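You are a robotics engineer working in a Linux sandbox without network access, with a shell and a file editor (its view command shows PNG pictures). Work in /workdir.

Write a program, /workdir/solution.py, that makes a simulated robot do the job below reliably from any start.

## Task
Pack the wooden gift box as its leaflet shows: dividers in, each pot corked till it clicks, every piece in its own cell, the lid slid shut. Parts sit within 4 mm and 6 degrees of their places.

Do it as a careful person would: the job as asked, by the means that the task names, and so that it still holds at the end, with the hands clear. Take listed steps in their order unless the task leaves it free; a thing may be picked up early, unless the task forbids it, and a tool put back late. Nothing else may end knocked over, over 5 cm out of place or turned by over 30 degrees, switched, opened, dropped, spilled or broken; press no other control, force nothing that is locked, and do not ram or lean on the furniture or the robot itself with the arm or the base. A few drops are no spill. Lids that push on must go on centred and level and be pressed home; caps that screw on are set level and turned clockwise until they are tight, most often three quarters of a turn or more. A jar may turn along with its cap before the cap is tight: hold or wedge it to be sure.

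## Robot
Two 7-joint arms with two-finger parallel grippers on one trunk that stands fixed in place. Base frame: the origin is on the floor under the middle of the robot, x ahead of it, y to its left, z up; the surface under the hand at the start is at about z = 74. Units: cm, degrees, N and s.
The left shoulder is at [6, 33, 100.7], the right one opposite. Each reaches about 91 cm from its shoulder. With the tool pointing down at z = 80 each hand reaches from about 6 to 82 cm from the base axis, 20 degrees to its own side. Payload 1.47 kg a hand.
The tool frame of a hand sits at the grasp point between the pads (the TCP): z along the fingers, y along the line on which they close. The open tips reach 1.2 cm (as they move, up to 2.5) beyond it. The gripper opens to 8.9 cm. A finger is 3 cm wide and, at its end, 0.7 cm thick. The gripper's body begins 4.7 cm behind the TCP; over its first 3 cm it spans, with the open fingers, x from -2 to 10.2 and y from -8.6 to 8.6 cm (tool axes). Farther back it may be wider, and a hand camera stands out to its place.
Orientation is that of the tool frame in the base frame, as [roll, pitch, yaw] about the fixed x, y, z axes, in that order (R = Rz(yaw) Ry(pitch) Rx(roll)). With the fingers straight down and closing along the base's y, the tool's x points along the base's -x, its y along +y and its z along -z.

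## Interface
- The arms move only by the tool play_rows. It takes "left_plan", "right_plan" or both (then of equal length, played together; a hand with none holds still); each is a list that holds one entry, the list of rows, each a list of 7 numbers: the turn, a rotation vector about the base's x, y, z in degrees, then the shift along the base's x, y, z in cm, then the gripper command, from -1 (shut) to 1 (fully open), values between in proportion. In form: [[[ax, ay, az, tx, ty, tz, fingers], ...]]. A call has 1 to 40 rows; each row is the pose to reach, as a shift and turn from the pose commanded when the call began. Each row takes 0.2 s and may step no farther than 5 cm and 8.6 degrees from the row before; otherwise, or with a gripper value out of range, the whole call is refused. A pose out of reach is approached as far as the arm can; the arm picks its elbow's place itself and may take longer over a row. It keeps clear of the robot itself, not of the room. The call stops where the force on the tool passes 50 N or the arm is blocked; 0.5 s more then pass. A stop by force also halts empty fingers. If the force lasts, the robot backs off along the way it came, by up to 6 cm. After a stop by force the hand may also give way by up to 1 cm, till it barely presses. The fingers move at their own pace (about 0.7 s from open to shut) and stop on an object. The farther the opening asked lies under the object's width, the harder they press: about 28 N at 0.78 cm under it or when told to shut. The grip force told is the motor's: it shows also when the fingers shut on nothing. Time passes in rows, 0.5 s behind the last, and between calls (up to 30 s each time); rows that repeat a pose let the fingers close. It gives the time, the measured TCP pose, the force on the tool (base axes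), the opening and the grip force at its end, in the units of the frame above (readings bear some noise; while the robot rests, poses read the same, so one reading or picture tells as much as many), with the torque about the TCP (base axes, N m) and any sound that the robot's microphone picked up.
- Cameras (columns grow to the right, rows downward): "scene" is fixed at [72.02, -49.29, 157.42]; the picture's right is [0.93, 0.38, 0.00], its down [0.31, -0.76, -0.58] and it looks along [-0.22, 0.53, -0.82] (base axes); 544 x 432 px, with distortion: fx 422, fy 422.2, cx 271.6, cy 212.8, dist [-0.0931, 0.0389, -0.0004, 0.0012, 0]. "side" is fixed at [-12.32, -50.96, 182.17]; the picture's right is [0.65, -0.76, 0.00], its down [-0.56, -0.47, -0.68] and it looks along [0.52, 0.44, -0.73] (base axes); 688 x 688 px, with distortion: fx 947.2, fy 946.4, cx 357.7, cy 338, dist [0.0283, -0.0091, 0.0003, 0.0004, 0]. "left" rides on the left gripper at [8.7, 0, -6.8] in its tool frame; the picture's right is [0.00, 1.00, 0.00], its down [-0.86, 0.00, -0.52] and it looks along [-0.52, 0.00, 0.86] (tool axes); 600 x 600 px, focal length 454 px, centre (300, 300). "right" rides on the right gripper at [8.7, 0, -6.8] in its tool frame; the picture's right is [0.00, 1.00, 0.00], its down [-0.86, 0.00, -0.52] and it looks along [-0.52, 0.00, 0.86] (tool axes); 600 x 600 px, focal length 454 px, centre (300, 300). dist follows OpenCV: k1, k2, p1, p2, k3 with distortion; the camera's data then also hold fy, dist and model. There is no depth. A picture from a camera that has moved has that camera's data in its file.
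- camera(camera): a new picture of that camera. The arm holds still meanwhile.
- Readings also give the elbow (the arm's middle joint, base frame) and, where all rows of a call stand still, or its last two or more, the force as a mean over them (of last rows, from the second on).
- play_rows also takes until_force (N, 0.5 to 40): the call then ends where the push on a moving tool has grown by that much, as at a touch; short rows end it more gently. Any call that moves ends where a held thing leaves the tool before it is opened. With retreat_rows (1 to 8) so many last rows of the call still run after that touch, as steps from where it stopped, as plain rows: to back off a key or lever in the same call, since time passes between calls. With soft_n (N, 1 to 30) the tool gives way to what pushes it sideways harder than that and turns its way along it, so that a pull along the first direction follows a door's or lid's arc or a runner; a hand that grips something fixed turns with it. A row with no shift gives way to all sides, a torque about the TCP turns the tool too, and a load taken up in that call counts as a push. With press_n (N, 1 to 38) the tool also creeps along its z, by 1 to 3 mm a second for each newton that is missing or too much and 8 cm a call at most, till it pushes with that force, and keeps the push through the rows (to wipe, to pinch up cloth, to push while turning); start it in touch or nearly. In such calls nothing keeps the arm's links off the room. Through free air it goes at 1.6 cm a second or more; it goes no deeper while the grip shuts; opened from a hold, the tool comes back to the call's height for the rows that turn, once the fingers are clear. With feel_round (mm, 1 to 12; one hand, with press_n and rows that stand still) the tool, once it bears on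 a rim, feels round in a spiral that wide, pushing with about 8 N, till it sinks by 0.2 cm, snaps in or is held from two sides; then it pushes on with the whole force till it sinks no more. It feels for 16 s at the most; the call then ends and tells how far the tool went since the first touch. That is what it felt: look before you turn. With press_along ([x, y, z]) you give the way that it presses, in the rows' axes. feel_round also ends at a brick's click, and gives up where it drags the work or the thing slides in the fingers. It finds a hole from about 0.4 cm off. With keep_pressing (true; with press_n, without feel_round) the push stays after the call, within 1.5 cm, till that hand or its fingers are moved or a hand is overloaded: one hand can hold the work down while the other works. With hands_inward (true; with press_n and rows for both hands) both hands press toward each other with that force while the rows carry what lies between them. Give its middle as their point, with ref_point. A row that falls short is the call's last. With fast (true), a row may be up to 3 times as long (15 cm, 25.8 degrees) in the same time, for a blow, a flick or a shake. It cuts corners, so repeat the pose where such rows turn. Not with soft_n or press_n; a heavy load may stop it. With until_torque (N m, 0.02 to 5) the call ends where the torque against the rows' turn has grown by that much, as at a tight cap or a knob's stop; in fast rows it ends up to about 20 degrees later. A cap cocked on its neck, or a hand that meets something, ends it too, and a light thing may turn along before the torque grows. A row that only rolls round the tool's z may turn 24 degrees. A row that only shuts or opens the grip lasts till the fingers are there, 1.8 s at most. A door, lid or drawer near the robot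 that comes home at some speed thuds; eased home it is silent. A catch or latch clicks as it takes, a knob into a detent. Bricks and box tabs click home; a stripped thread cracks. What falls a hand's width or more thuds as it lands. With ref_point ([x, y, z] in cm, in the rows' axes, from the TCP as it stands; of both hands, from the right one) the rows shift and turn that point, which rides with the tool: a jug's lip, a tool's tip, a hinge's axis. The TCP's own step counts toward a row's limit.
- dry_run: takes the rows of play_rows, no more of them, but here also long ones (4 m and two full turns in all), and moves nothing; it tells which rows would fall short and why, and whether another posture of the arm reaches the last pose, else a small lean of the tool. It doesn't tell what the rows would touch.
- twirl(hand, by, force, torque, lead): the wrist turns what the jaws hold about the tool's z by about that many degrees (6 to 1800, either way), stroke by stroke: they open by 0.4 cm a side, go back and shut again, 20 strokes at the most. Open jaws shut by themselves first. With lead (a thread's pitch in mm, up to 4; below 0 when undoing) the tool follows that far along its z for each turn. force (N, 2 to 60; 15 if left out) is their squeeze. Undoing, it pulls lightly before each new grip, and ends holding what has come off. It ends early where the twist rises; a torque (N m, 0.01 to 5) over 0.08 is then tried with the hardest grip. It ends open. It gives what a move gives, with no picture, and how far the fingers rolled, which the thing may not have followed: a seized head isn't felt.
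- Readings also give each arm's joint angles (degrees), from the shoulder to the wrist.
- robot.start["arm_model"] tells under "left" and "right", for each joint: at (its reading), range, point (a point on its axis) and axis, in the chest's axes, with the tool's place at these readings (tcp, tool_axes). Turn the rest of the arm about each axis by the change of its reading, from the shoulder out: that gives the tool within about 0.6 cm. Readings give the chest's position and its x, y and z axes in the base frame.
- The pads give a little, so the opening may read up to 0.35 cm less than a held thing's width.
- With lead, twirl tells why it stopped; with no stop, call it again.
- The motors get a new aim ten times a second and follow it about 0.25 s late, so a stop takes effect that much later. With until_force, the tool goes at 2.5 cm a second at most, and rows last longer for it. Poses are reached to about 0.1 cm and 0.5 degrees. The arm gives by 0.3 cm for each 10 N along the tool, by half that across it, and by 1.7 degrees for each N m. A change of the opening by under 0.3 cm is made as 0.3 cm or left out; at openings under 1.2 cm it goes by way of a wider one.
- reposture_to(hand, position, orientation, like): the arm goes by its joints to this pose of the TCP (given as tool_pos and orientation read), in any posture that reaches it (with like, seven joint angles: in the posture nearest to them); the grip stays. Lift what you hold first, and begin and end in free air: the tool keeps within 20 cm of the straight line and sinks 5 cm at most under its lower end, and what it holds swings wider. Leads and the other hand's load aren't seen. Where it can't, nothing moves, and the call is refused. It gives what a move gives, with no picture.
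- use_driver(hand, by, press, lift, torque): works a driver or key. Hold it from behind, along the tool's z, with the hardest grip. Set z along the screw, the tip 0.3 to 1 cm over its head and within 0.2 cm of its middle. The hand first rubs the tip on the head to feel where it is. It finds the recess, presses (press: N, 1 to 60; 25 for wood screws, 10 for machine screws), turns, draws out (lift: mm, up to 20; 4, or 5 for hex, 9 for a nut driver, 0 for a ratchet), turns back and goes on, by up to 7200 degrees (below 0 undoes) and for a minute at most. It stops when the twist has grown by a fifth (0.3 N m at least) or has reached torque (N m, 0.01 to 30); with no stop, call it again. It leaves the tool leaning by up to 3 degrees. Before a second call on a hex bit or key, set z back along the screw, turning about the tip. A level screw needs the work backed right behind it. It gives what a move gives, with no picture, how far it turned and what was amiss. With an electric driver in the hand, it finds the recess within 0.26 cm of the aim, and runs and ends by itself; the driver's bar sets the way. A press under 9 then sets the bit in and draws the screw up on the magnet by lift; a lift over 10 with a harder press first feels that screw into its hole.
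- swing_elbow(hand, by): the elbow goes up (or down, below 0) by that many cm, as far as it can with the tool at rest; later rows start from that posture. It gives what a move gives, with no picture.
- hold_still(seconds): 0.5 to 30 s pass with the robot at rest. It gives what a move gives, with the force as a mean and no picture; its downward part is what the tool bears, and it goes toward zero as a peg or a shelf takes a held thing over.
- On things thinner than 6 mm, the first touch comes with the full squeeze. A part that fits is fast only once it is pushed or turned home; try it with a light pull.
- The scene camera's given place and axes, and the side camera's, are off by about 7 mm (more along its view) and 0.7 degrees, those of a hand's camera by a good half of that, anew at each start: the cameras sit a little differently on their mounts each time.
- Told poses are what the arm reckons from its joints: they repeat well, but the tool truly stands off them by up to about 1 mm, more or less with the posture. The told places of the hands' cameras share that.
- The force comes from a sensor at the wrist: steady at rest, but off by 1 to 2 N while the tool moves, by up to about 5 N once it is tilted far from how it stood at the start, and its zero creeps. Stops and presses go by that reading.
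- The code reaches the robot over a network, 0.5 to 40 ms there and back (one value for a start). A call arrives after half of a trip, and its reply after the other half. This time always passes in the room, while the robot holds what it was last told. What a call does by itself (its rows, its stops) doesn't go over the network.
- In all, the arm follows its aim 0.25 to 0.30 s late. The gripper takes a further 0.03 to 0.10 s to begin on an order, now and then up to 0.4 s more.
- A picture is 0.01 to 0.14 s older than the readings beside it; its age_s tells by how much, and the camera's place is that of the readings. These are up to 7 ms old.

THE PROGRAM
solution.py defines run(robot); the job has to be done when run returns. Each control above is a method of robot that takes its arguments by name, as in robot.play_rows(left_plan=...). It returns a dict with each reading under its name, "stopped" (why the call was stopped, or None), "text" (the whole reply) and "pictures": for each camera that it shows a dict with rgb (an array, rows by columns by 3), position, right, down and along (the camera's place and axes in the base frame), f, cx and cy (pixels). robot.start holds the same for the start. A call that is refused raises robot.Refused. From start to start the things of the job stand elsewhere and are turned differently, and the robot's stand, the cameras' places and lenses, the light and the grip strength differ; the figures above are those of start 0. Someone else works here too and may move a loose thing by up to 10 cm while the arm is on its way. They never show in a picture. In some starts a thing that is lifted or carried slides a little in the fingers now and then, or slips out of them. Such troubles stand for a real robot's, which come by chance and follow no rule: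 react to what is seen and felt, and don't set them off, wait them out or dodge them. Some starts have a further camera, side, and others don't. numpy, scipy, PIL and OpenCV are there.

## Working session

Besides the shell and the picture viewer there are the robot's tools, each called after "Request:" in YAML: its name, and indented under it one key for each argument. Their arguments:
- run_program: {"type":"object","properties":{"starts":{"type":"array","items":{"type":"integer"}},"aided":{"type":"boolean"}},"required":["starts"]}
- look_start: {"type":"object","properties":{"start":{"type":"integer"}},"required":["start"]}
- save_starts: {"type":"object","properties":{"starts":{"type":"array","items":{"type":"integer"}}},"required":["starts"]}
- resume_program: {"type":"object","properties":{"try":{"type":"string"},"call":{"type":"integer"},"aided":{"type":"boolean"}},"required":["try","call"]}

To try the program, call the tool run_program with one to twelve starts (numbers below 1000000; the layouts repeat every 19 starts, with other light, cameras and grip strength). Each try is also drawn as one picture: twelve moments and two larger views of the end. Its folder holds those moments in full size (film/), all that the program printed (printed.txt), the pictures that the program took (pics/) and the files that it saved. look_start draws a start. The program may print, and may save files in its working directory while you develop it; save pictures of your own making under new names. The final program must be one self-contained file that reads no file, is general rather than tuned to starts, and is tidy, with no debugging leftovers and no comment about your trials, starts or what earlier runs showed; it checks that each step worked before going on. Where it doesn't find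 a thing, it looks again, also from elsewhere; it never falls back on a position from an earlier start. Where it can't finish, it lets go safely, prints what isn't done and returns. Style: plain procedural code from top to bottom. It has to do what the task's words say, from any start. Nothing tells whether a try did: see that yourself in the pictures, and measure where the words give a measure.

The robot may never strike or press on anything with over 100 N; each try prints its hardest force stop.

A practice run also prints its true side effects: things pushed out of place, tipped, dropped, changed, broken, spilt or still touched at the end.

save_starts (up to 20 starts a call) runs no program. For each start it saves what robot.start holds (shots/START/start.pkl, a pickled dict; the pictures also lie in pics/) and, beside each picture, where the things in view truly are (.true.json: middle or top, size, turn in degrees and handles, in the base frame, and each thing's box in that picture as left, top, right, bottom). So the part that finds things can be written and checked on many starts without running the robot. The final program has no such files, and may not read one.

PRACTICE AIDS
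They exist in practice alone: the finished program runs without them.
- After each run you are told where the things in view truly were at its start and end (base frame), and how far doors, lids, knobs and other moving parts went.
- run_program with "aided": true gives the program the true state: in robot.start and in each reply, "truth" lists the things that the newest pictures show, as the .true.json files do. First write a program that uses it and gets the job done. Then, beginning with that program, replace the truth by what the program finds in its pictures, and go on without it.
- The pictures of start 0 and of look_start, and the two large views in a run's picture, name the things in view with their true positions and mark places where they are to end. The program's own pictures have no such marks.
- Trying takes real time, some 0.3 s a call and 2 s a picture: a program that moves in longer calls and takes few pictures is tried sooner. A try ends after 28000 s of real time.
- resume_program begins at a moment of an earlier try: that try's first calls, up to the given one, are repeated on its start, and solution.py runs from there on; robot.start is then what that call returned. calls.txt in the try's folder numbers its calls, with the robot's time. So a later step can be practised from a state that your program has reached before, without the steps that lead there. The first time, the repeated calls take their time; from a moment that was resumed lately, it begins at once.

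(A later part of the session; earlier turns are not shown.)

```bash
cd /workdir && cat src/f_hand.py
```

```text
# ---------------------------------------------------------------- taking, carrying and setting down

# Room that is left under a load, as it may have slid down in the fingers.
SLIDE = 2.2


def grips(name, leans=(0,)):
    """The ways to hold a thing: tool poses in its own axes, each with the width between the fingers."""
    kind = name if name == 'lid' else kind_of(name)
    tips, width = GRIPS[kind]
    places = {'long': [(0, 0)], 'short': [(0, 0)], 'lid': [(HANDLE, 0)], 'box': [(0, 5.6), (0, -5.6)]}
    if kind == 'flat':
        half, leans = bounds(shape_of(name))[1][0], (0,)
        places[kind] = [(end * (half - inset), 0) for end in (1, -1) for inset in (2.4, 0.8)]
    yaws = (90, 270) if kind == 'lid' else (0, 180) if kind in places else range(0, 360, 10)
    ways = [(place, yaw, width) for place in places.get(kind, [(0, 0)]) for yaw in yaws]
    if kind == 'lid' and len(leans) > 1:
        ways += [((HANDLE, 0), yaw, 5.0) for yaw in (0, 180)]
    found = []
    for (place, yaw, width), lean in itertools.product(ways, leans):
        lowest = tips if not lean else max(0.3, tips - 0.7) + 1.45 * np.sin(np.radians(abs(lean)))
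        found.append((pointing_down((*place, lowest), yaw, lean) @ frame((0, 0, -tip(width))), width))
    return found


def turn_grips(name):
    """The ways to hold a round thing from any side, as it lies: the pads reach its axis but stay within its outline."""
    found, yaws, leans = [], range(0, 360, 15), range(-165, 181, 15)
    for (width, low, high), yaw, lean in itertools.product(BANDS[kind_of(name)], yaws, leans):
        sin, cos = abs(np.sin(np.radians(lean))), abs(np.cos(np.radians(lean)))
        if low if abs(lean) <= 90 else high:
            depth = np.sign(lean) * min(0.8 * sin, width / 2 - 0.25 - 1.45 * cos)
            height = low + 1.45 * sin if abs(lean) <= 90 else high - 1.45 * sin
            grip = frame(yaw=yaw) @ pointing_down((depth, 0, height), 0, lean) @ frame((0, 0, -tip(width)))
            found.append((grip, width))
    return [(grip, width) for grip, width in found if is_level(pose_of(name) @ grip)]


def is_level(tool):
    """Whether the hand comes from above and its fingers close about level."""
    return tilt(tool) > 114 and abs(tool[2, 1]) < 0.3


def is_in_box(tool):
    return 'box' in STATE['things'] and within('box', tool[:3, 3] + 2.3 * tool[:3, 2])


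def opening_for(width, tool):
    """How wide the fingers open to get round this width."""
    extra = 1.3 if width < 1.7 else 0.9 if is_in_box(tool) else 1.1 if width == DIVIDER_HEIGHT else 2.0
    return width and min(OPEN, width + extra)


def clearance(hand, tool, width, maps):
    """The room that the opened hand has at this pose; below 0 it touches something or is out of reach."""
    points = hand_points(opening_for(width, tool))
    closing = lattice((-1.5, 0, 1.5), (-width / 2 - 0.1, width / 2 + 0.1), [tip(width)])
    return room(maps, apply(tool, np.vstack([points, closing]))) if reaches(hand, tool) else -np.inf


def is_hidden(tool, point, maps):
    """Whether something stands between the point and the camera of a hand at this pose."""
    return overlap(maps[2], np.linspace(apply(tool, (8.7, 0, -6.8)), point, 30)).max() > 0


def rank(hand, tool, width, maps):
    """How good this pose is for the opened hand: its room, less for a blocked view, a lean or a strained arm."""
    clear = clearance(hand, tool, width, maps)
    if clear <= 0:
        return clear
    clear -= 0.6 * is_hidden(tool, apply(tool, (0, 0, 1.5)), maps)
    ease = min(abs(wrap(wrist_roll(hand, tool))), 100) / 300 + min(slack(hand, tool), 8) / 24
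    return clear / (1 + (180 - tilt(tool)) / 25) + 0.1 * ease


def best_grip(hand, name, ways=None):
    """The best of the ways to hold the thing where it is, as (rank, tool pose in its axes, width)."""
    maps = obstacles(name)
    ranked = [(rank(hand, pose_of(name) @ grip, width, maps), grip, width)
              for grip, width in (grips(name) if ways is None else ways)]
    return max(ranked, key=lambda entry: entry[0], default=(-np.inf, None, None))


def least_room(name):
    """The room that the hand needs at a thing: it may graze in the box, and needs a margin once it has missed."""
    if is_in_box(pose_of(name) @ pointing_down((0, 0, 2), 0)):
        return -0.3
    return 1.2 if name == STATE['missed'] else -0.06


def open_grips(name):
    """The ways in which a free hand gets at the thing, leaning or not, as (rank, hand, grip, width), the best first."""
    maps, pose, least = obstacles(name), pose_of(name), least_room(name)
    ways = [(rank(hand, pose @ grip, width, maps), hand, grip, width)
            for hand in free_hands() for grip, width in grips(name, (0, -18, -32))
            if clearance(hand, pose @ grip, width, maps) > least]
    return sorted(ways, key=lambda way: -way[0])


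def travel(hand, target):
    """Up as far as the way needs, across, and down to the target."""
    start, load = tool_pose(hand), STATE['held'].get(hand)
    if not load and (distance(start, target) > 12 or len(line(hand, start, target)) > 8):
        swing_to(hand, raised(target, HIGH))
        return go(hand, target)
    points = hand_points(width_of(hand))
    if load:
        points = np.vstack([points, apply(inverse(load['grip']), body_points(SHAPES[load['shape']])) + (0, 0, 1.2)])
    maps, plans = np.maximum(obstacles()[3:4], 1.0), []
    middle = (start[:3, 3] + target[:3, 3]) / 2
    for pull in (0, 8, 16):
        inward = from_shoulder(hand, middle) * pull / np.linalg.norm(from_shoulder(hand, middle))
        turns = [shifted(pose, (*(middle[:2] - inward - pose[:2, 3]), 0)) for pose in (start, target) if pull]
        stops = [start, *turns, target]
        way = [pose for a, b in zip(stops, stops[1:]) for pose in line(hand, a, b, 1.0)]
        height = max(pose[2, 3] + max(0, overlap(maps, apply(pose, points)).max()) for pose in [start] + way)
        if all(slack(hand, raised(pose, height)) > -1.2 for pose in way):
            plans.append((height + pull / 4, height, stops))
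    if not plans:
        raise Trouble(f'there is no free way for the {hand} hand')
    _, height, stops = min(plans, key=lambda plan: plan[0])
    stops = [start] + [raised(pose, height) for pose in stops]
    way = [pose for a, b in zip(stops, stops[1:]) for pose in line(hand, a, b, 2.0 if load else 4.0)]
    if play(hand, way + way[-1:]):
        raise Trouble(f'the {hand} hand was stopped on its way')
    go(hand, target)


def check_place(views, name, span=1.2, least=0.42):
    """Note the pose that a thing has in these views. Returns by how much that has changed."""
    old = pose_of(name)
    views = views if name == 'box' or old[2, 3] > TABLE + 6 else past_others(views, solids(name)[0].mean(axis=0), name)
    pose, score = fit(views, shape_of(name), old, on_table(span, 0 if stands_round(name) else 3 * span))
    if score < least:
        raise doubt(name, f'the {name} is not where it was')
    STATE['things'][name]['pose'] = pose
    step = step_between(old, pose)
    return np.linalg.norm(step[3:]) + abs(step[2]) / 8


def hover_over(hand, name, pose_for, least=0.42):
    """Go to the pose that belongs to the thing's pose, and follow the thing until it is seen to stay put."""
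    for _ in range(5):
        travel(hand, pose_for(pose_of(name)))
        if check_place([look(hand)], name, least=least) < 0.35:
            return go(hand, pose_for(pose_of(name)))
    raise doubt(name, f'the {name} does not stay put')


def look_aslant(hand, name, hover):
    """A divider is edge-on to the camera of the hand that takes it, so it is measured with the hand turned."""
    views = []
    for pose in (pose_of(name) @ hover @ frame((0, 0, -3), turn) for turn in (45, -45)):
        if reaches(hand, pose):
            travel(hand, raised(pose, TABLE + 13))
            views.append(look(hand))
    check_place(views, name, 0.6, 0.3)
    travel(hand, pose_of(name) @ hover)


def reach_for(hand, name, grip, width):
    """Bring the open fingers round the thing, looking at it on the way where the camera can see it."""
    tool, top = pose_of(name) @ grip, heights(shape_of(name), pose_of(name))[1]
    in_box = name not in ('box', 'lid') and is_in_box(tool)
    top = max(top, BOX_TOP - 1.5) if in_box else top
    clear = TABLE + top + (3.0 if name in ('lid', 'box') else 2.2) - apply(tool, (0, 0, tip(width)))[2]
    hover = grip @ frame((0, 0, clear / tool[2, 2]))
    upright = stands_round(name) and tilt(pose_of(name)) < 0.1 and not in_box
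    maps, pads = obstacles(name), apply(tool, (0, 0, 1.5))
    rise(hand, TABLE + top + 4)
    set_fingers(hand, opening_for(width, tool))
    if in_box or tilt(pose_of(name)) > 0.1 or upright and is_hidden(pose_of(name) @ hover, pads, maps):
        travel(hand, pose_of(name) @ hover)
    elif kind_of(name) in LENGTH:
        look_aslant(hand, name, hover)
    else:
        hover_over(hand, name, lambda pose: pose @ hover)
    if feel(hand, pose_of(name) @ grip, stride=0.5) > (0.85 if in_box else 0.4):
        raise doubt(name, f'the fingers met something on the way down to the {name}')
    if kind_of(name) == 'flat':
        feel(hand, tool_pose(hand) @ frame((0, 0, 0.6)), 4, 0.2)
    if upright and not is_hidden(tool, pads, maps) and check_place([look(hand)], name, 0.8, 0.3) > 0.5:
        raise doubt(name, f'the {name} is not between the fingers')


def take(hand, name, grip, width):
    """Grip the thing in the given way, and note how it sits in the hand."""
    park(other(hand))
    STATE['missed'] = name
    reach_for(hand, name, grip, width)
    set_fingers(hand, 0)
    if abs(width_of(hand) - width) > min(0.3, width / 2):
        raise doubt(name, f'the fingers did not close on the {name}')
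    STATE['missed'] = None
    seat, planned = inverse(tool_pose(hand)) @ pose_of(name), inverse(grip)
    seat[1, 3] = planned[1, 3]
    if not stands_round(name):
        seat[:3, :3] = planned[:3, :3]
    STATE['held'][hand] = {'name': name, 'shape': STATE['things'].pop(name)['shape'], 'grip': inverse(seat),
                           'width': width_of(hand)}


def holding_at(hand, pose):
    """The tool pose that puts the held thing at this pose."""
    return pose @ STATE['held'][hand]['grip']


def load_pose(hand):
    return tool_pose(hand) @ inverse(STATE['held'][hand]['grip'])


def reseat(hand, rest):
    """Touch the held thing down on a level rest. If it has slid in the fingers, grip it anew as it stands there."""
    load, target = STATE['held'][hand], holding_at(hand, rest)
    for _ in range(4):
        early = feel(hand, shifted(target, -0.5 * UP), 10, 0.2) - 0.5
        if not -0.3 < early < SLIDE:
            break
        if early < 0.17:
            return rise(hand, target[2, 3] + 1.2, 0.6)
        set_fingers(hand, max(1.3, load['width'] + 0.8))
        go(hand, target, 0.4)
        set_fingers(hand, 0)
        rise(hand, target[2, 3] + SLIDE, 0.6)
    raise Trouble(f"the {load['name']} does not sit right in the fingers")


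def let_go(hand, by=1.6):
    """Open the fingers by so much and draw them straight back."""
    pose, place, load = tool_pose(hand), load_pose(hand), STATE['held'].pop(hand)
    put(load['name'], load['shape'], place)
    set_fingers(hand, min(OPEN, load['width'] + by))
    play(hand, line(hand, pose, pose @ frame((0, 0, -5.5)), 1.5))


def set_down(hand, pose):
    """Carry the held thing to this pose on the table and leave it there."""
    name = STATE['held'][hand]['name']
    travel(hand, holding_at(hand, shifted(pose, SLIDE * UP)))
    if feel(hand, holding_at(hand, shifted(pose, -0.3 * UP)), 5, 0.2) > SLIDE:
        raise Trouble(f'the {name} met something before it reached the table')
    let_go(hand)
    STATE['things'][name]['pose'] = pose


def resting_pose(shape, near, maps, hand, grip, width, slope, next_grips=()):
    """A place at which this hand can leave a round thing on its foot (slope 0), side (90) or head (180), or None.

    The hand must also have room there for the next grips.
    """
    spin = (90 if slope == 90 and grip[2, 0] < 0 else 270) - heading(grip[:3, 1])
    rest = frame(pitch=slope) @ frame(-middle_of(SHAPES[shape]), spin)
    rest = shifted(rest, -(heights(SHAPES[shape], rest)[0] + TABLE) * UP)
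    if not is_level(rest @ grip) or apply(rest @ grip, hand_points(width))[:, 2].min() < 0.1:
        return None
    places = list(free_places(shape, near, maps[0] > 0, 2.5))[:400]
    for least, place, turn in itertools.product((3, 1), places, (0, 35, -35, 70, -70, 100, -100, 145, -145)):
        place = frame(place[:3, 3], heading(from_shoulder(hand, place[:3, 3])) + turn)
        tools = [place @ tool for tool in (rest @ grip, *next_grips)]
        if all(reaches(hand, tool, 3) and clearance(hand, tool, width, maps) > least for tool in tools):
            return place @ rest


def set_aside(hand):
    """Put what the hand holds on the nearest free place. A round thing that it cannot stand there is laid down."""
    load, maps = STATE['held'][hand], obstacles()
    near = load_pose(hand)
    near[:2, 3] = 50, 12 * SIDE[hand]
    park(other(hand))
    for pose in free_places(load['shape'], near, maps[0] > 0, 2.0):
        if reaches(hand, holding_at(hand, pose), 3) and rank(hand, holding_at(hand, pose), load['width'], maps) > 3:
            return set_down(hand, pose)
    for slope in (0, 90, 180) if load['shape'] in ROUND else ():
        pose = resting_pose(load['shape'], near, maps, hand, load['grip'], load['width'], slope)
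        if pose is not None:
            return set_down(hand, pose)
    raise Trouble(f"there is no free place for the {load['name']}")


def shift_thing(name, suits, reserved=False):
    """Move a thing, with whichever hand reaches it, to the nearest free place that suits."""
    maps, ways = obstacles(name), open_grips(name)
    if not ways:
        raise draw_clear(name, grips(name))
    ways = [way for way in ways if way[0] > min(ways[0][0] - 1, 1)]
    for pose in free_places(known(name)['shape'], pose_of(name), (maps[0] > 0) | reserved, 2.0):
        if suits(pose, maps):
            for _, hand, grip, width in ways:
                if rank(hand, pose @ grip, width, maps) > 1:
                    take(hand, name, grip, width)
                    return set_down(hand, pose)
    raise Trouble(f'there is no way to move the {name} to a better place')


def within_grasp(hands, ways):
    """A test for places at which one of the hands can take a thing easily in one of the ways."""
    return lambda pose, maps: any(reaches(hand, pose @ grip, 3) and rank(hand, pose @ grip, width, maps) > 2
                                  for hand in hands for grip, width in ways[::1 + len(ways) // 10])


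def bring_near(name, hand, ways=None):
    """See to it that this hand can take the thing in one of the ways. Returns the best way."""
    ways = grips(name) if ways is None else ways
    if best_grip(hand, name, ways)[0] < max(0, least_room(name)):
        shift_thing(name, within_grasp([hand], ways))
    return best_grip(hand, name, ways)[1:]


def loose_things(*without):
    """The cells of each thing that could be moved out of the way."""
    return {name: footprints([name]) > 0 for name in STATE['things']
            if name not in ('box', 'stand', *DIVIDERS, *without)}


def ways_out(name, ways):
    """Shifts that take a thing past all that is fixed to where it can be gripped, the best first.

    Each comes with the cells that it needs and the loose things there.
    """
    loose = {thing: cells for thing, cells in loose_things(name).items() if open_grips(thing)}
    outline = apply(pose_of(name), body_points(shape_of(name))) + 0.2 * UP
    maps, found = obstacles(name, *loose), []
    space = ndimage.distance_transform_edt(maps[0] < max(0, heights(shape_of(name), pose_of(name))[0]) + 0.3) * CELL
    for length, yaw in itertools.product((3, 5, 8, 12, 16, 21), range(0, 360, 15)):
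        shift = apply(frame(yaw=yaw), (length, 0, 0))
        hits = [(overlap(maps[0], outline + shift * part / 8) > 0).sum() for part in range(9)]
        if max(hits) <= hits[0] + 1:
            tools = [(shifted(pose_of(name) @ grip, shift), width) for grip, width in ways[::1 + len(ways) // 20]]
            clear, tool, width = max(((clearance(hand, *way, maps), *way) for hand in SIDE for way in tools),
                                     key=lambda entry: entry[0])
            fingers = apply(tool, hand_points(width + 2)[:36]) if clear > 0 else outline
            cells = (footprint(np.vstack([outline, outline + shift])) > 0) | (footprint(fingers) > 0)
            cells = cv2.dilate(cells.astype(np.uint8), disc(1)) > 0
            names = [thing for thing in loose if (cells & loose[thing]).any()]
            merit = 4 * (clear > 1) + values_at(space, outline + shift).clip(0, 7).mean() / 2 - len(names) - length / 10
            found.append((merit, shift, cells, names))
    return [way[1:] for way in sorted(found, key=lambda way: -way[0])]


def draw_clear(name, ways):
    """Bear on a thing that the fingers cannot get round, and draw it clear. Returns the trouble to raise."""
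    STATE['missed'] = None
    ends = [0] if known(name)['shape'] in ROUND else np.linspace(-1, 1, 5) * (bounds(shape_of(name))[1][0] - 1.5)
    touches = [(hand, pointing_down(spot, yaw, lean) @ frame((-lean / 18, 0, -tip(0))))
               for spot in apply(pose_of(name), middle_of(shape_of(name)) + lattice(ends, [0], [0]))
               for hand in free_hands() for yaw in range(0, 360, 15) for lean in (0, -20)]
    for shift, cells, names in ways_out(name, ways)[:30]:
        maps = obstacles(name, *names)
        ranked = [(min(rank(hand, shifted(tool, shift * part / 4), 0, maps) for part in range(5)), hand, tool)
                  for hand, tool in touches if clearance(hand, tool, 0, maps) > 0]
        ranked = [(min(merit, 3) - 2 * tool[2, 3] - 20 * tool[2, 2], hand, tool)
                  for merit, hand, tool in ranked if merit > 0]
        if ranked:
            _, hand, tool = max(ranked, key=lambda entry: entry[0])
            for thing in names:
                shift_thing(thing, within_grasp(SIDE, grips(thing)), cells)
            park(other(hand))
            set_fingers(hand, 0)
            travel(hand, shifted(tool, 4 * UP))
            feel(hand, shifted(tool, -0.5 * UP), 4, 0.3)
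            start = tool_pose(hand)
            play(hand, [start] * 4 + line(hand, start, shifted(start, shift), 1.1), press_n=7, press_along=[0, 0, -1])
            STATE['things'][name]['pose'] = shifted(pose_of(name), shift)
            return doubt(name, f'the {name} had to be drawn clear')
    return doubt(name, f'the fingers cannot get at the {name}')


def plan_turn(name):
    """The hand, grip, width and resting pose that bring a fallen round thing nearest to its foot, or None."""
    maps, least = obstacles(name), least_room(name)
    ways = [(clearance(hand, pose_of(name) @ grip, width, maps), hand, grip, width)
            for hand in free_hands() for grip, width in turn_grips(name)]
    by_lean = {(hand, width, *grip[2, :3].round(2)): (clear, hand, grip, width)
               for clear, hand, grip, width in sorted(ways, key=lambda way: way[0]) if clear > least}
    leaning = [pointing_down((reach, 0, 3.1), 180, 30) for reach in (0.5, 3.5)]
    stages = ((0, 0, ()), (1.5, 90, leaning), (2.5, 90, ()), (3, 180, leaning))
    ways = [(cost - min(clear, 3) - clear / 9, *way, *stage) for clear, *way in by_lean.values()
            for cost, *stage in stages]
    for _, hand, grip, width, slope, next_grips in sorted(ways, key=lambda way: way[0]):
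        near = (pose_of(name) + frame((46, 20 * SIDE[hand], TABLE))) / 2
        pose = resting_pose(known(name)['shape'], near, maps, hand, grip, width, slope, next_grips)
        if pose is not None:
            return hand, grip, width, pose


def stand_up(name):
    """Bring a round thing that has fallen over back onto its foot, in stages where the hand cannot lean enough."""
    for _ in range(5):
        if tilt(pose_of(name)) < 1:
            return
        plan = plan_turn(name)
        if not plan:
            raise draw_clear(name, turn_grips(name))
        hand, grip, width, pose = plan
        take(hand, name, grip, width)
        set_down(hand, pose)
        point = apply(pose, middle_of(shape_of(name)))
        trouble = doubt(name, f'the {name} is not where it was put')
        if not note_tumbled(name, point):
            raise trouble
    raise Trouble(f'the {name} could not be stood up')


def hand_over(giver):
    """Pass a divider, held by its edges, to the other hand, which takes it by its faces. Both hands lean outwards."""
    taker, load = other(giver), STATE['held'][giver]
    kind, by_edges = load['shape'].split()[0], inverse(LAID) @ load['grip']
    middle = frame((44, 0, HIGH), roll=-45 * SIDE[taker]) @ frame((0, 0, -DIVIDER_HEIGHT / 2))
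    pose = min((middle, middle @ frame(yaw=180)), key=lambda pose: (pose @ by_edges)[2, 2])
    tips, width = GRIPS[kind]
    place = (-2.1 * np.sign(by_edges[0, 3]) * (kind == 'short'), 0, tips + tip(width))
    by_faces = max((pointing_down(place, yaw) for yaw in (0, 180)), key=lambda grip: (pose @ grip)[0, 0])
    swing_to(giver, pose @ by_edges)
    go(giver, pose @ by_edges)
    set_fingers(taker, width + 2.0)
    swing_to(taker, pose @ by_faces @ frame((0, 0, -8)))
    go(taker, tool_pose(giver) @ inverse(by_edges) @ by_faces)
    set_fingers(taker, 0)
    if abs(width_of(taker) - width) > width / 2:
        raise Trouble(f"the {taker} hand did not get hold of the {load['name']}")
    let_go(giver)
    del STATE['things'][load['name']]
    STATE['held'][taker] = {**load, 'shape': kind, 'grip': by_faces, 'width': width_of(taker)}
    park(giver)
    swing_to(taker, pointing_down((44, 8 * SIDE[taker], HIGH + 3), 180))
```

```bash
cd /workdir && cat src/a_head.py src/g_box.py src/h_job.py
```

```text
"""Pack the wooden gift box: dividers, corked pots, burner and match holder, then the lid.

Lengths are in cm, angles in degrees, poses are 4 x 4 matrices in the base frame.
"""
import contextlib
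import itertools

import cv2
import numpy as np
from scipy import ndimage
from scipy.optimize import least_squares
from scipy.spatial.transform import Rotation

TABLE = 74.0
SIDE = {'left': 1, 'right': -1}
UP = np.array([0.0, 0.0, 1.0])


# ---------------------------------------------------------------- poses

def frame(shift=(0, 0, 0), yaw=0.0, pitch=0.0, roll=0.0):
    pose = np.eye(4)
    pose[:3, :3] = Rotation.from_euler('xyz', [roll, pitch, yaw], degrees=True).as_matrix()
    pose[:3, 3] = shift
    return pose


def apply(pose, points):
    return np.asarray(points, float) @ pose[:3, :3].T + pose[:3, 3]


def inverse(pose):
    return np.linalg.inv(pose)


def shifted(pose, shift):
    return frame(shift) @ pose


def nudged(pose, step):
    """The pose turned about its origin by the rotation vector step[:3] and shifted by step[3:]."""
    moved = pose.copy()
    moved[:3, :3] = Rotation.from_rotvec(step[:3], degrees=True).as_matrix() @ pose[:3, :3]
    moved[:3, 3] += step[3:]
    return moved


def step_between(a, b):
    turn = Rotation.from_matrix(b[:3, :3] @ a[:3, :3].T).as_rotvec(degrees=True)
    return np.r_[turn, b[:3, 3] - a[:3, 3]]


def distance(a, b):
    return np.linalg.norm(a[:3, 3] - b[:3, 3])


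def is_near(a, b, shift, turn):
    return distance(a, b) < shift and np.linalg.norm(step_between(a, b)[:3]) < turn


def tilt(pose):
    return np.degrees(np.arccos(np.clip(pose[2, 2], -1, 1)))


def heading(vector):
    return np.degrees(np.arctan2(vector[1], vector[0]))


def wrap(angle):
    return (angle + 180) % 360 - 180


def lattice(*axes):
    return np.array(list(itertools.product(*axes)), float)


# ---------------------------------------------------------------- where the box has to stand

SLANT = 22


def fixed_obstacles():
    return obstacles(*(name for name in STATE['things'] if name != 'stand'))


def divider_rests(name):
    """Poses in the box's axes at which a divider stands along a rim."""
    rims = [(-0.5, 5.6, 0), (-0.5, -5.6, 0)] + [(-8.45, 0, 90)] * ('short' in name)
    return [frame((x, y, BOX_TOP), yaw + flip) for x, y, yaw in rims for flip in (0, 180)]


def divider_ways(name, maps, spare=0.0):
    """The ways to bring a divider into the box: its merit, the hand, its grip, its rest on a rim and its seat."""
    box, (x, yaw), ways = pose_of('box'), DIVIDERS[name], []
    holds = [(0, hand, load['grip']) for hand, load in STATE['held'].items() if load['name'] == name]
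    if not holds:
        around = obstacles(*list(DIVIDERS)[:list(DIVIDERS).index(name) + 1])
        holds = [(rank(hand, pose_of(name) @ grip, width, around), hand, grip)
                 for hand in SIDE for grip, width in grips(name)]
    for (merit, hand, grip), flip in itertools.product([hold for hold in holds if hold[0] >= 0], (0, 180)):
        seat = frame((x, 0, BOX_FLOOR), yaw + flip)
        if all(reaches(hand, box @ seat @ frame(yaw=turn) @ grip, spare) for turn in (0, SLANT)):
            for rest in divider_rests(name):
                poses = [box @ place @ grip for place in (rest, seat)]
                clear = min(rank(hand, pose, 0.3, maps) for pose in poses)
                if clear > 1 and reaches(hand, poses[0], spare):
                    ease = min(6, *(slack(hand, pose) for pose in poses)) / 6 - len(line(hand, *poses)) / 25
                    ways.append((min(merit, clear) + ease, hand, grip, rest, seat))
    return ways


def cell_poses(hand, name, maps, spare=0.0):
    """Tool poses over a cell that this hand reaches, closing along the box; their height is still to be set."""
    poses = [pose_of('box') @ pointing_down((*CELLS[name], 6.5), yaw) for yaw in (90, 270)]
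    return [pose for pose in poses if reaches(hand, pose, spare) and rank(hand, pose, 1.5, maps) > 1]


def brace_poses(hand, maps, spare=0.0):
    """Tool poses at which this hand bears on the closed end of the box, with its arm on its own side."""
    box = pose_of('box')
    poses = [box @ pointing_down((-8.45, 0, BOX_TOP + tip(0)), yaw) for yaw in (0, 25, -25, 50, -50)]
    return [pose for pose in poses if box[1, 0] * SIDE[hand] < 0.1 and reaches(hand, pose, spare)
            and rank(hand, pose, 0, maps) > 2]


def lid_ways(hand, maps, spare=0.0):
    """The ways to hold the lid with which this hand can slide it in, while the other holds the box down."""
    places = [pose_of('box') @ frame((x, 0, BOX_SILL)) for x in (LID_OUT + 1, LID_OUT / 2, LID_REST)]
    points = body_points(SHAPES['lid'])
    return [(grip, width) for grip, width in grips('lid')
            if all(reaches(hand, place @ grip, spare) for place in places)
            and all(room(maps, apply(place, np.vstack([points, apply(grip, hand_points(width))]))) > 3
                    for place in places) and brace_poses(other(hand), maps, spare)]


def box_suits(maps, spare):
    """Whether the box stands so that it can be filled or, once it is full, shut."""
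    todo = [name for name in (*CELLS, *DIVIDERS) if name not in STATE['packed']]
    if not todo:
        return any(lid_ways(hand, maps, spare) for hand in SIDE)
    return all(any(cell_poses(hand, name, maps, spare) for hand in SIDE) if name in CELLS
               else divider_ways(name, maps, spare) for name in todo)


def drag_ways(source, target, maps):
    """The ways to drag the box past all that is fixed: the hand, its grip, the cells swept, the loose things there."""
    corners, loose = SHAPES['box']['parts'][0][0], loose_things()
    fixed = obstacles('box', *loose)[0] > 0
    for hand, (grip, width) in itertools.product(free_hands(), grips('box')):
        way = [source @ grip] + line(hand, source @ grip, target @ grip, 1.5)
        if all(rank(hand, pose, width, maps) > 1 for pose in [way[0], way[-1], *way[2:-1:2]]):
            cells = [footprint(apply(pose @ inverse(grip), corners)) > 0 for pose in way]
            swept = cv2.dilate(np.any(cells, axis=0).astype(np.uint8), disc(2)) > 0
            goal = cv2.dilate(cells[-1].astype(np.uint8), disc(4)) > 0
            swept = swept & (cv2.dilate(cells[0].astype(np.uint8), disc(2)) == 0) | np.any(cells[1:], axis=0) | goal
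            if not (swept & fixed).any():
                yield hand, grip, swept, [name for name in loose if (swept & loose[name]).any()]


def plan_drag(maps):
    """The cheapest drag to a place where the box suits, counting its length, its turn and the things in its way."""
    source, best, least = pose_of('box'), None, np.inf
    places = lattice(np.arange(40, 73, 2), np.arange(-30, 31, 2), np.arange(-180, 180, 12))
    lengths = np.linalg.norm(places[:, :2] - source[:2, 3], axis=1) + abs(places[:, 2]) / 8
    outline = lattice(np.linspace(-9.7, 9.7, 9), np.linspace(-7, 7, 7), [0.5])
    for length, (x, y, turn) in sorted(zip(lengths, places.tolist())):
        if length > least:
            break
        target = frame((x, y, TABLE), heading(source[:3, 0]) + turn)
        put('box', 'box', target)
        suits = overlap(maps[:1], apply(target, outline)).max() < 0 and box_suits(maps, 1.5)
        put('box', 'box', source)
        for hand, grip, swept, names in drag_ways(source, target, maps) if suits else ():
            if length + 8 * len(names) < least:
                best, least = (target, hand, grip, swept, names), length + 8 * len(names)
    if not best:
        raise Trouble('there is no way to bring the box to a better place')
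    return best


def check_box(hand):
    """Measure the box from above. Returns the views."""
    views = views_from(hand, poses_round(hand, pose_of('box')[:3, 3])[1:3])
    check_place(views, 'box', 1.5, 0.5)
    return views


def settle_box():
    """Drag the box by its wall, but only if its cells are out of reach or the lid has no room to slide in."""
    maps = fixed_obstacles()
    if box_suits(maps, 0.0):
        return
    target, hand, grip, swept, names = plan_drag(maps)
    for name in names:
        shift_thing(name, within_grasp(SIDE, grips(name)), swept)
    take(hand, 'box', grip, GRIPS['box'][1])
    stopped = play(hand, line(hand, tool_pose(hand), shifted(holding_at(hand, target), 0.1 * UP), 0.6), until_force=15)
    place = load_pose(hand)
    let_go(hand, 1.2)
    put('box', 'box', frame((*place[:2, 3], TABLE), heading(place[:3, 0])))
    if stopped:
        raise Trouble('the box met something as it was dragged')
    check_box(hand)


# ---------------------------------------------------------------- the job

def pack(name):
    STATE['contents'] += [apply(inverse(pose_of('box')), points) for points in solids(name)]
    STATE['packed'].append(name)
    del STATE['things'][name]


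def right_divider(name):
    """Free a divider that has fallen. If it lies flat, bring it upright into the hand that reaches the box best."""
    if max(best_grip(hand, name)[0] for hand in SIDE) < max(0, least_room(name)):
        raise draw_clear(name, grips(name))
    if kind_of(name) == 'flat':
        giver = max(SIDE, key=lambda hand: np.linalg.norm(from_shoulder(hand, pose_of('box')[:3, 3])))
        if best_grip(giver, name)[0] < 0:
            shift_thing(name, within_grasp([giver], grips(name)))
        take(giver, name, *best_grip(giver, name)[1:])
        hand_over(giver)


def start_divider(hand, name, rest, seat):
    """Lower the held divider into the box at a slant, square it up, and lead it into its slots. Returns if it is in."""
    def at(height, slant):
        return holding_at(hand, pose_of('box') @ seat @ frame((0, 0, height - BOX_FLOOR), slant))
    hover_over(hand, 'box', lambda box: holding_at(hand, box @ rest @ frame((0, 0, SLIDE))), 0.33)
    reseat(hand, pose_of('box') @ rest)
    hover_over(hand, 'box', lambda box: at(BOX_TOP + SLIDE, SLANT), 0.5)
    over_ribs, lowest = (4.1, BOX_FLOOR) if 'long' in name else (4.8, DIVIDER_TOP - GRIPS['short'][0] + 0.15)
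    if feel(hand, at(over_ribs, SLANT), 4) > 0.3:
        return False
    twist = STATE['reply'][hand + '_moment'][2]
    go(hand, at(over_ribs, 0))
    jammed = abs(STATE['reply'][hand + '_moment'][2] - twist) > 0.05
    if not jammed and lowest + feel(hand, at(lowest, 0), 6, 0.25) < RIB_TOP - 0.2:
        return True
    go(hand, at(over_ribs, 0))
    go(hand, at(over_ribs, SLANT))
    return False


def fit_divider(name):
    """Set a divider into its slots, and press on its top to feel that it is right down."""
    ways = divider_ways(name, fixed_obstacles())
    if not ways:
        raise Trouble(f'no hand can bring the {name} to the box')
    _, hand, grip, rest, seat = max(ways, key=lambda way: way[0])
    if hand in free_hands():
        take(hand, name, grip, GRIPS[kind_of(name)][1])
        rise(hand, tool_pose(hand)[2, 3] + 2.5, 0.8)
    park(other(hand))
    if not any(start_divider(hand, name, rest, seat) for _ in range(4)):
        raise Trouble(f'the {name} did not enter its slots')
    let_go(hand, 1.2)
    set_fingers(hand, 0)
    on_top = shifted(tool_pose(hand), (TABLE + DIVIDER_TOP + tip(0) - tool_pose(hand)[2, 3]) * UP)
    if feel(hand, shifted(on_top, -0.5 * UP), 10, 0.25) > 0.75:
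        raise Trouble(f'the {name} does not go right down')
    rise(hand, TABLE + BOX_TOP + 4, 1.5)
    put(name, wanted()[name], pose_of('box') @ seat)
    pack(name)


def mouth_ways():
    """The ways to hold a cork in the mouth of a pot."""
    return [(pointing_down((0, 0, 6.7), yaw), GRIPS['cork'][1]) for yaw in range(0, 360, 10)]


def hands_for_mouth(name):
    """The hands that reach the mouth of the pot, which is brought nearer if there is none."""
    if all(best_grip(hand, name, mouth_ways())[0] < 0 for hand in SIDE):
        shift_thing(name, within_grasp(SIDE, mouth_ways()))
    return [hand for hand in SIDE if best_grip(hand, name, mouth_ways())[0] >= 0]


def cork(name):
    """Set a cork into the pot where it stands, feeling round for the mouth if it meets the rim."""
    corks = [which for which in STATE['things'] if which.startswith('cork')]
    if not corks:
        raise Trouble('no cork was found')

    def merit(choice):
        hand, which = choice
        return np.clip(best_grip(hand, which)[0], -6, 3) - distance(pose_of(which), pose_of(name)) / 15
    hand, which = max(itertools.product(hands_for_mouth(name), corks), key=merit)
    take(hand, which, *bring_near(which, hand))
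    over = best_grip(hand, name, mouth_ways())[1]
    spin = frame(yaw=heading(over[:3, 1]) - heading(STATE['held'][hand]['grip'][:3, 1]))

    def at(pot, height):
        return holding_at(hand, pot @ frame((0, 0, height)) @ spin)
    hover_over(hand, name, lambda pot: at(pot, 7.0), 0.35)
    STATE['heard'] = ''
    early = feel(hand, at(pose_of(name), 3.3), 7, 0.2)
    if not 0.15 < early < 2.0:
        raise Trouble(f'the cork did not enter the {name}')
    if early > 0.75:
        play(hand, [tool_pose(hand)] * 4, press_n=10, feel_round=5)
    let_go(hand)
    del STATE['things'][which]
    put(name, name.replace(' pot', ' corked'), pose_of(name))
    STATE['corked'][name] = which
    if 'snap' in STATE['heard']:
        STATE['clicked'].append(name)


def press_cork(name):
    """Press on the cork's top with shut fingers until it clicks."""
    hand = min(hands_for_mouth(name), key=lambda hand: distance(tool_pose(hand), pose_of(name)))
    over = best_grip(hand, name, mouth_ways())[1]
    on_top = shifted(over, (CORKED_HEIGHT + tip(0) - over[2, 3]) * UP)
    park(other(hand))
    set_fingers(hand, 0)
    hover_over(hand, name, lambda pot: shifted(pot @ on_top, 4.2 * UP), 0.3)
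    STATE['heard'] = ''
    if not 0.1 < feel(hand, shifted(pose_of(name) @ on_top, -0.4 * UP), 5, 0.25) < 1.0:
        del STATE['corked'][name]
        raise Trouble(f'the cork does not sit in the {name}')
    for force in (20, 30, 38):
        if 'snap' not in STATE['heard']:
            play(hand, [tool_pose(hand)] * 8, press_n=force)
    if 'snap' not in STATE['heard']:
        feel(hand, shifted(pose_of(name) @ on_top, -1.6 * UP), 40, 0.1)
    rise(hand, pose_of(name)[2, 3] + on_top[2, 3] + 2.5, 1.0)
    if 'snap' not in STATE['heard']:
        raise Trouble(f'the cork of the {name} did not click')
    STATE['clicked'].append(name)


def fit_piece(name):
    """Stand a piece in its cell."""
    maps = fixed_obstacles()
    hand = max((hand for hand in SIDE if cell_poses(hand, name, maps)),
               key=lambda hand: min(best_grip(hand, name)[0], 3) - distance(tool_pose(hand), pose_of(name)) / 50)
    take(hand, name, *bring_near(name, hand))
    over = max(cell_poses(hand, name, maps),
               key=lambda pose: min(rank(hand, pose, 2.7, maps), 4) - len(line(hand, tool_pose(hand), pose)) / 50)
    spin = frame(yaw=heading((inverse(pose_of('box')) @ over)[:3, 1]) - heading(STATE['held'][hand]['grip'][:3, 1]))

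    def at(box, height):
        return holding_at(hand, box @ frame((*CELLS[name], height)) @ spin)
    hover_over(hand, 'box', lambda box: at(box, BOX_TOP + SLIDE), 0.5)
    if feel(hand, at(pose_of('box'), BOX_FLOOR - 0.15), 5, 0.3) > SLIDE + 0.2:
        raise Trouble(f'the {name} did not go down into its cell')
    let_go(hand, 0.5)
    put(name, wanted()[name], pose_of('box') @ frame((*CELLS[name], BOX_FLOOR)))
    pack(name)


def hold_box_down(hand):
    """Bear on the closed end of the box with shut fingers, and keep pressing."""
    poses, along = brace_poses(hand, fixed_obstacles()), pose_of('box')[:3, 0]
    pose = max(poses, key=lambda pose: min(slack(hand, pose), 8) - pose[:3, 0] @ along)
    set_fingers(hand, 0)
    swing_to(hand, raised(pose, HIGH))
    go(hand, shifted(pose, 1.5 * UP))
    if not 0.2 < feel(hand, shifted(pose, -0.6 * UP), 5, 0.25) < 1.0:
        raise Trouble(f'the {hand} hand did not find the rim of the box')
    play(hand, [tool_pose(hand)] * 6, press_n=18, keep_pressing=True)


def lid_at(hand, x, height, dip=0.0, y=0.0):
    """The tool pose that holds the lid so far along the box, with its far edge dipped by that angle."""
    handle = frame((x + HANDLE, y, height), pitch=-dip)
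    return holding_at(hand, pose_of('box') @ handle @ frame((-HANDLE, 0, 0)))


def start_lid(hand):
    """Lay the lid's far edge on the sill, and start it in the grooves."""
    hover_over(hand, 'box', lambda box: lid_at(hand, LID_REST, BOX_TOP + SLIDE), 0.4)
    reseat(hand, pose_of('box') @ frame((LID_REST, 0, BOX_TOP)))
    hover_over(hand, 'box', lambda box: lid_at(hand, 2, BOX_TOP + SLIDE), 0.4)
    go(hand, lid_at(hand, LID_OUT, BOX_TOP + 1.2, 1))
    hold_box_down(other(hand))
    for y, lift in ((0, 0), (0.15, 0), (-0.15, 0), (0, 0.15), (0, -0.15)):
        go(hand, lid_at(hand, LID_OUT, BOX_SILL + 0.18 + lift, 1, y), 0.3)
        if feel(hand, lid_at(hand, LID_OUT - 4, BOX_SILL + 0.08 + lift, 0.3, y), 9, 0.2) < 1.2:
            return
        go(hand, lid_at(hand, LID_OUT, BOX_SILL + 0.18 + lift, 1, y), 0.3)
    raise Trouble('the lid did not enter its grooves')


def fit_lid():
    """Slide the lid home by its handle while the other hand holds the box down, and see that it is shut."""
    maps, started = fixed_obstacles(), abs(pose_of('lid')[2, 3] - TABLE - BOX_SILL) < 0.1
    hand = max(SIDE, key=lambda hand: (bool(lid_ways(hand, maps)), best_grip(hand, 'lid', lid_ways(hand, maps))[0]))
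    take(hand, 'lid', *bring_near('lid', hand, lid_ways(hand, maps)))
    if started:
        hold_box_down(other(hand))
    else:
        start_lid(hand)
    feel(hand, lid_at(hand, LID_SHUT + 2, BOX_SILL + 0.08), 14, 0.3)
    feel(hand, lid_at(hand, LID_SHUT - 1.5, BOX_SILL + 0.08, -0.6), 12, 0.15)
    let_go(hand, 1.2)
    clear_hands()
    views = check_box(hand)
    put('lid', 'lid', pose_of('box') @ frame((LID_SHUT, 0, BOX_SILL)))
    check_place(views, 'lid', 0.8, 0.35)
    if apply(inverse(pose_of('box')), pose_of('lid')[:3, 3])[0] > LID_SHUT + 0.2:
        raise Trouble('the lid is not shut')
    pack('lid')


def clear_hands():
    """Take both hands straight up. Empty ones first let go of what they touch, and a lid stays in its grooves."""
    for hand in SIDE:
        if STATE['held'].get(hand, {}).get('name') == 'lid' and within('box', apply(load_pose(hand), (-8, 0, 0.5))):
            let_go(hand, 1.2)
        if tool_pose(hand)[2, 3] < HIGH - 0.5:
            if hand in free_hands():
                set_fingers(hand, min(OPEN, max(STATE['opening'][hand], width_of(hand) + 0.5)))
            rise(hand, HIGH, 1.5)


def in_its_cell(name):
    place = apply(inverse(pose_of('box')), pose_of(name)[:3, 3])
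    return name in CELLS and np.linalg.norm(place[:2] - CELLS[name]) < 0.35 and place[2] < BOX_FLOOR + 0.6


def in_rack(name):
    return tilt(pose_of(name)) < 6 and kind_of(name) != 'flat' and within('stand', pose_of(name)[:3, 3])


def look_anew():
    """Look the table over, put down what a hand holds, and right what has fallen. A divider is tried once more."""
    clear_hands()
    survey()
    for hand, load in list(STATE['held'].items()):
        if load['shape'] in LENGTH and not load.get('tried'):
            load['tried'] = True
            continue
        set_aside(hand)
        if load['name'] in DIVIDERS or tilt(pose_of(load['name'])) > 1:
            raise doubt(load['name'], f"the {load['name']} was put down to be gripped anew")
    for name in [name for name in DIVIDERS if name in STATE['things'] and not in_rack(name)]:
        right_divider(name)
    for name in [name for name, thing in STATE['things'].items() if thing['shape'] in ROUND]:
        stand_up(name)
        if in_its_cell(name):
            pack(name)
        elif pose_of(name)[2, 3] > TABLE + 0.1:
            shift_thing(name, within_grasp(SIDE, grips(name)))


def next_step():
    """Do the first thing that is still to be done: the dividers, the corks, the pieces, the lid."""
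    dividers, pieces = ([name for name in names if name not in STATE['packed']] for names in (DIVIDERS, CELLS))
    pots = [name for name in pieces if name.endswith('pot') and name not in STATE['clicked']]
    settle_box()
    if dividers:
        fit_divider(dividers[0])
    elif pots and pots[0] not in STATE['corked']:
        cork(pots[0])
    elif pots:
        press_cork(pots[0])
    elif pieces:
        fit_piece(pieces[0])
    else:
        fit_lid()


def run(robot):
    STATE.update(robot=robot, reply=robot.start, heard='', opening={'left': OPEN, 'right': OPEN}, lens={},
                 calibrated=False, things={}, held={}, corked={}, clicked=[], packed=[], contents=[], last={},
                 refused=[], missed=None)
    steps, troubles, lost = [*DIVIDERS, *CELLS, 'lid'], [], True
    while len(STATE['packed']) < len(steps) and len(troubles) < 14 and not any(troubles.count(t) > 3 for t in troubles):
        try:
            if lost:
                look_anew()
            lost = False
            next_step()
        except (Trouble, robot.Refused) as trouble:
            print(f'Looking again: {trouble}.')
            troubles.append(str(trouble))
            lost = True
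    for hand in SIDE:
        try:
            clear_hands()
            if hand in STATE['held']:
                set_aside(hand)
            park(hand)
        except (Trouble, robot.Refused) as trouble:
            print(f'While letting go: {trouble}.')
    left = [name for name in steps if name not in STATE['packed']]
    print('Not done: ' + ', '.join(left) + '.' if left else 'The box is packed and shut.')
```

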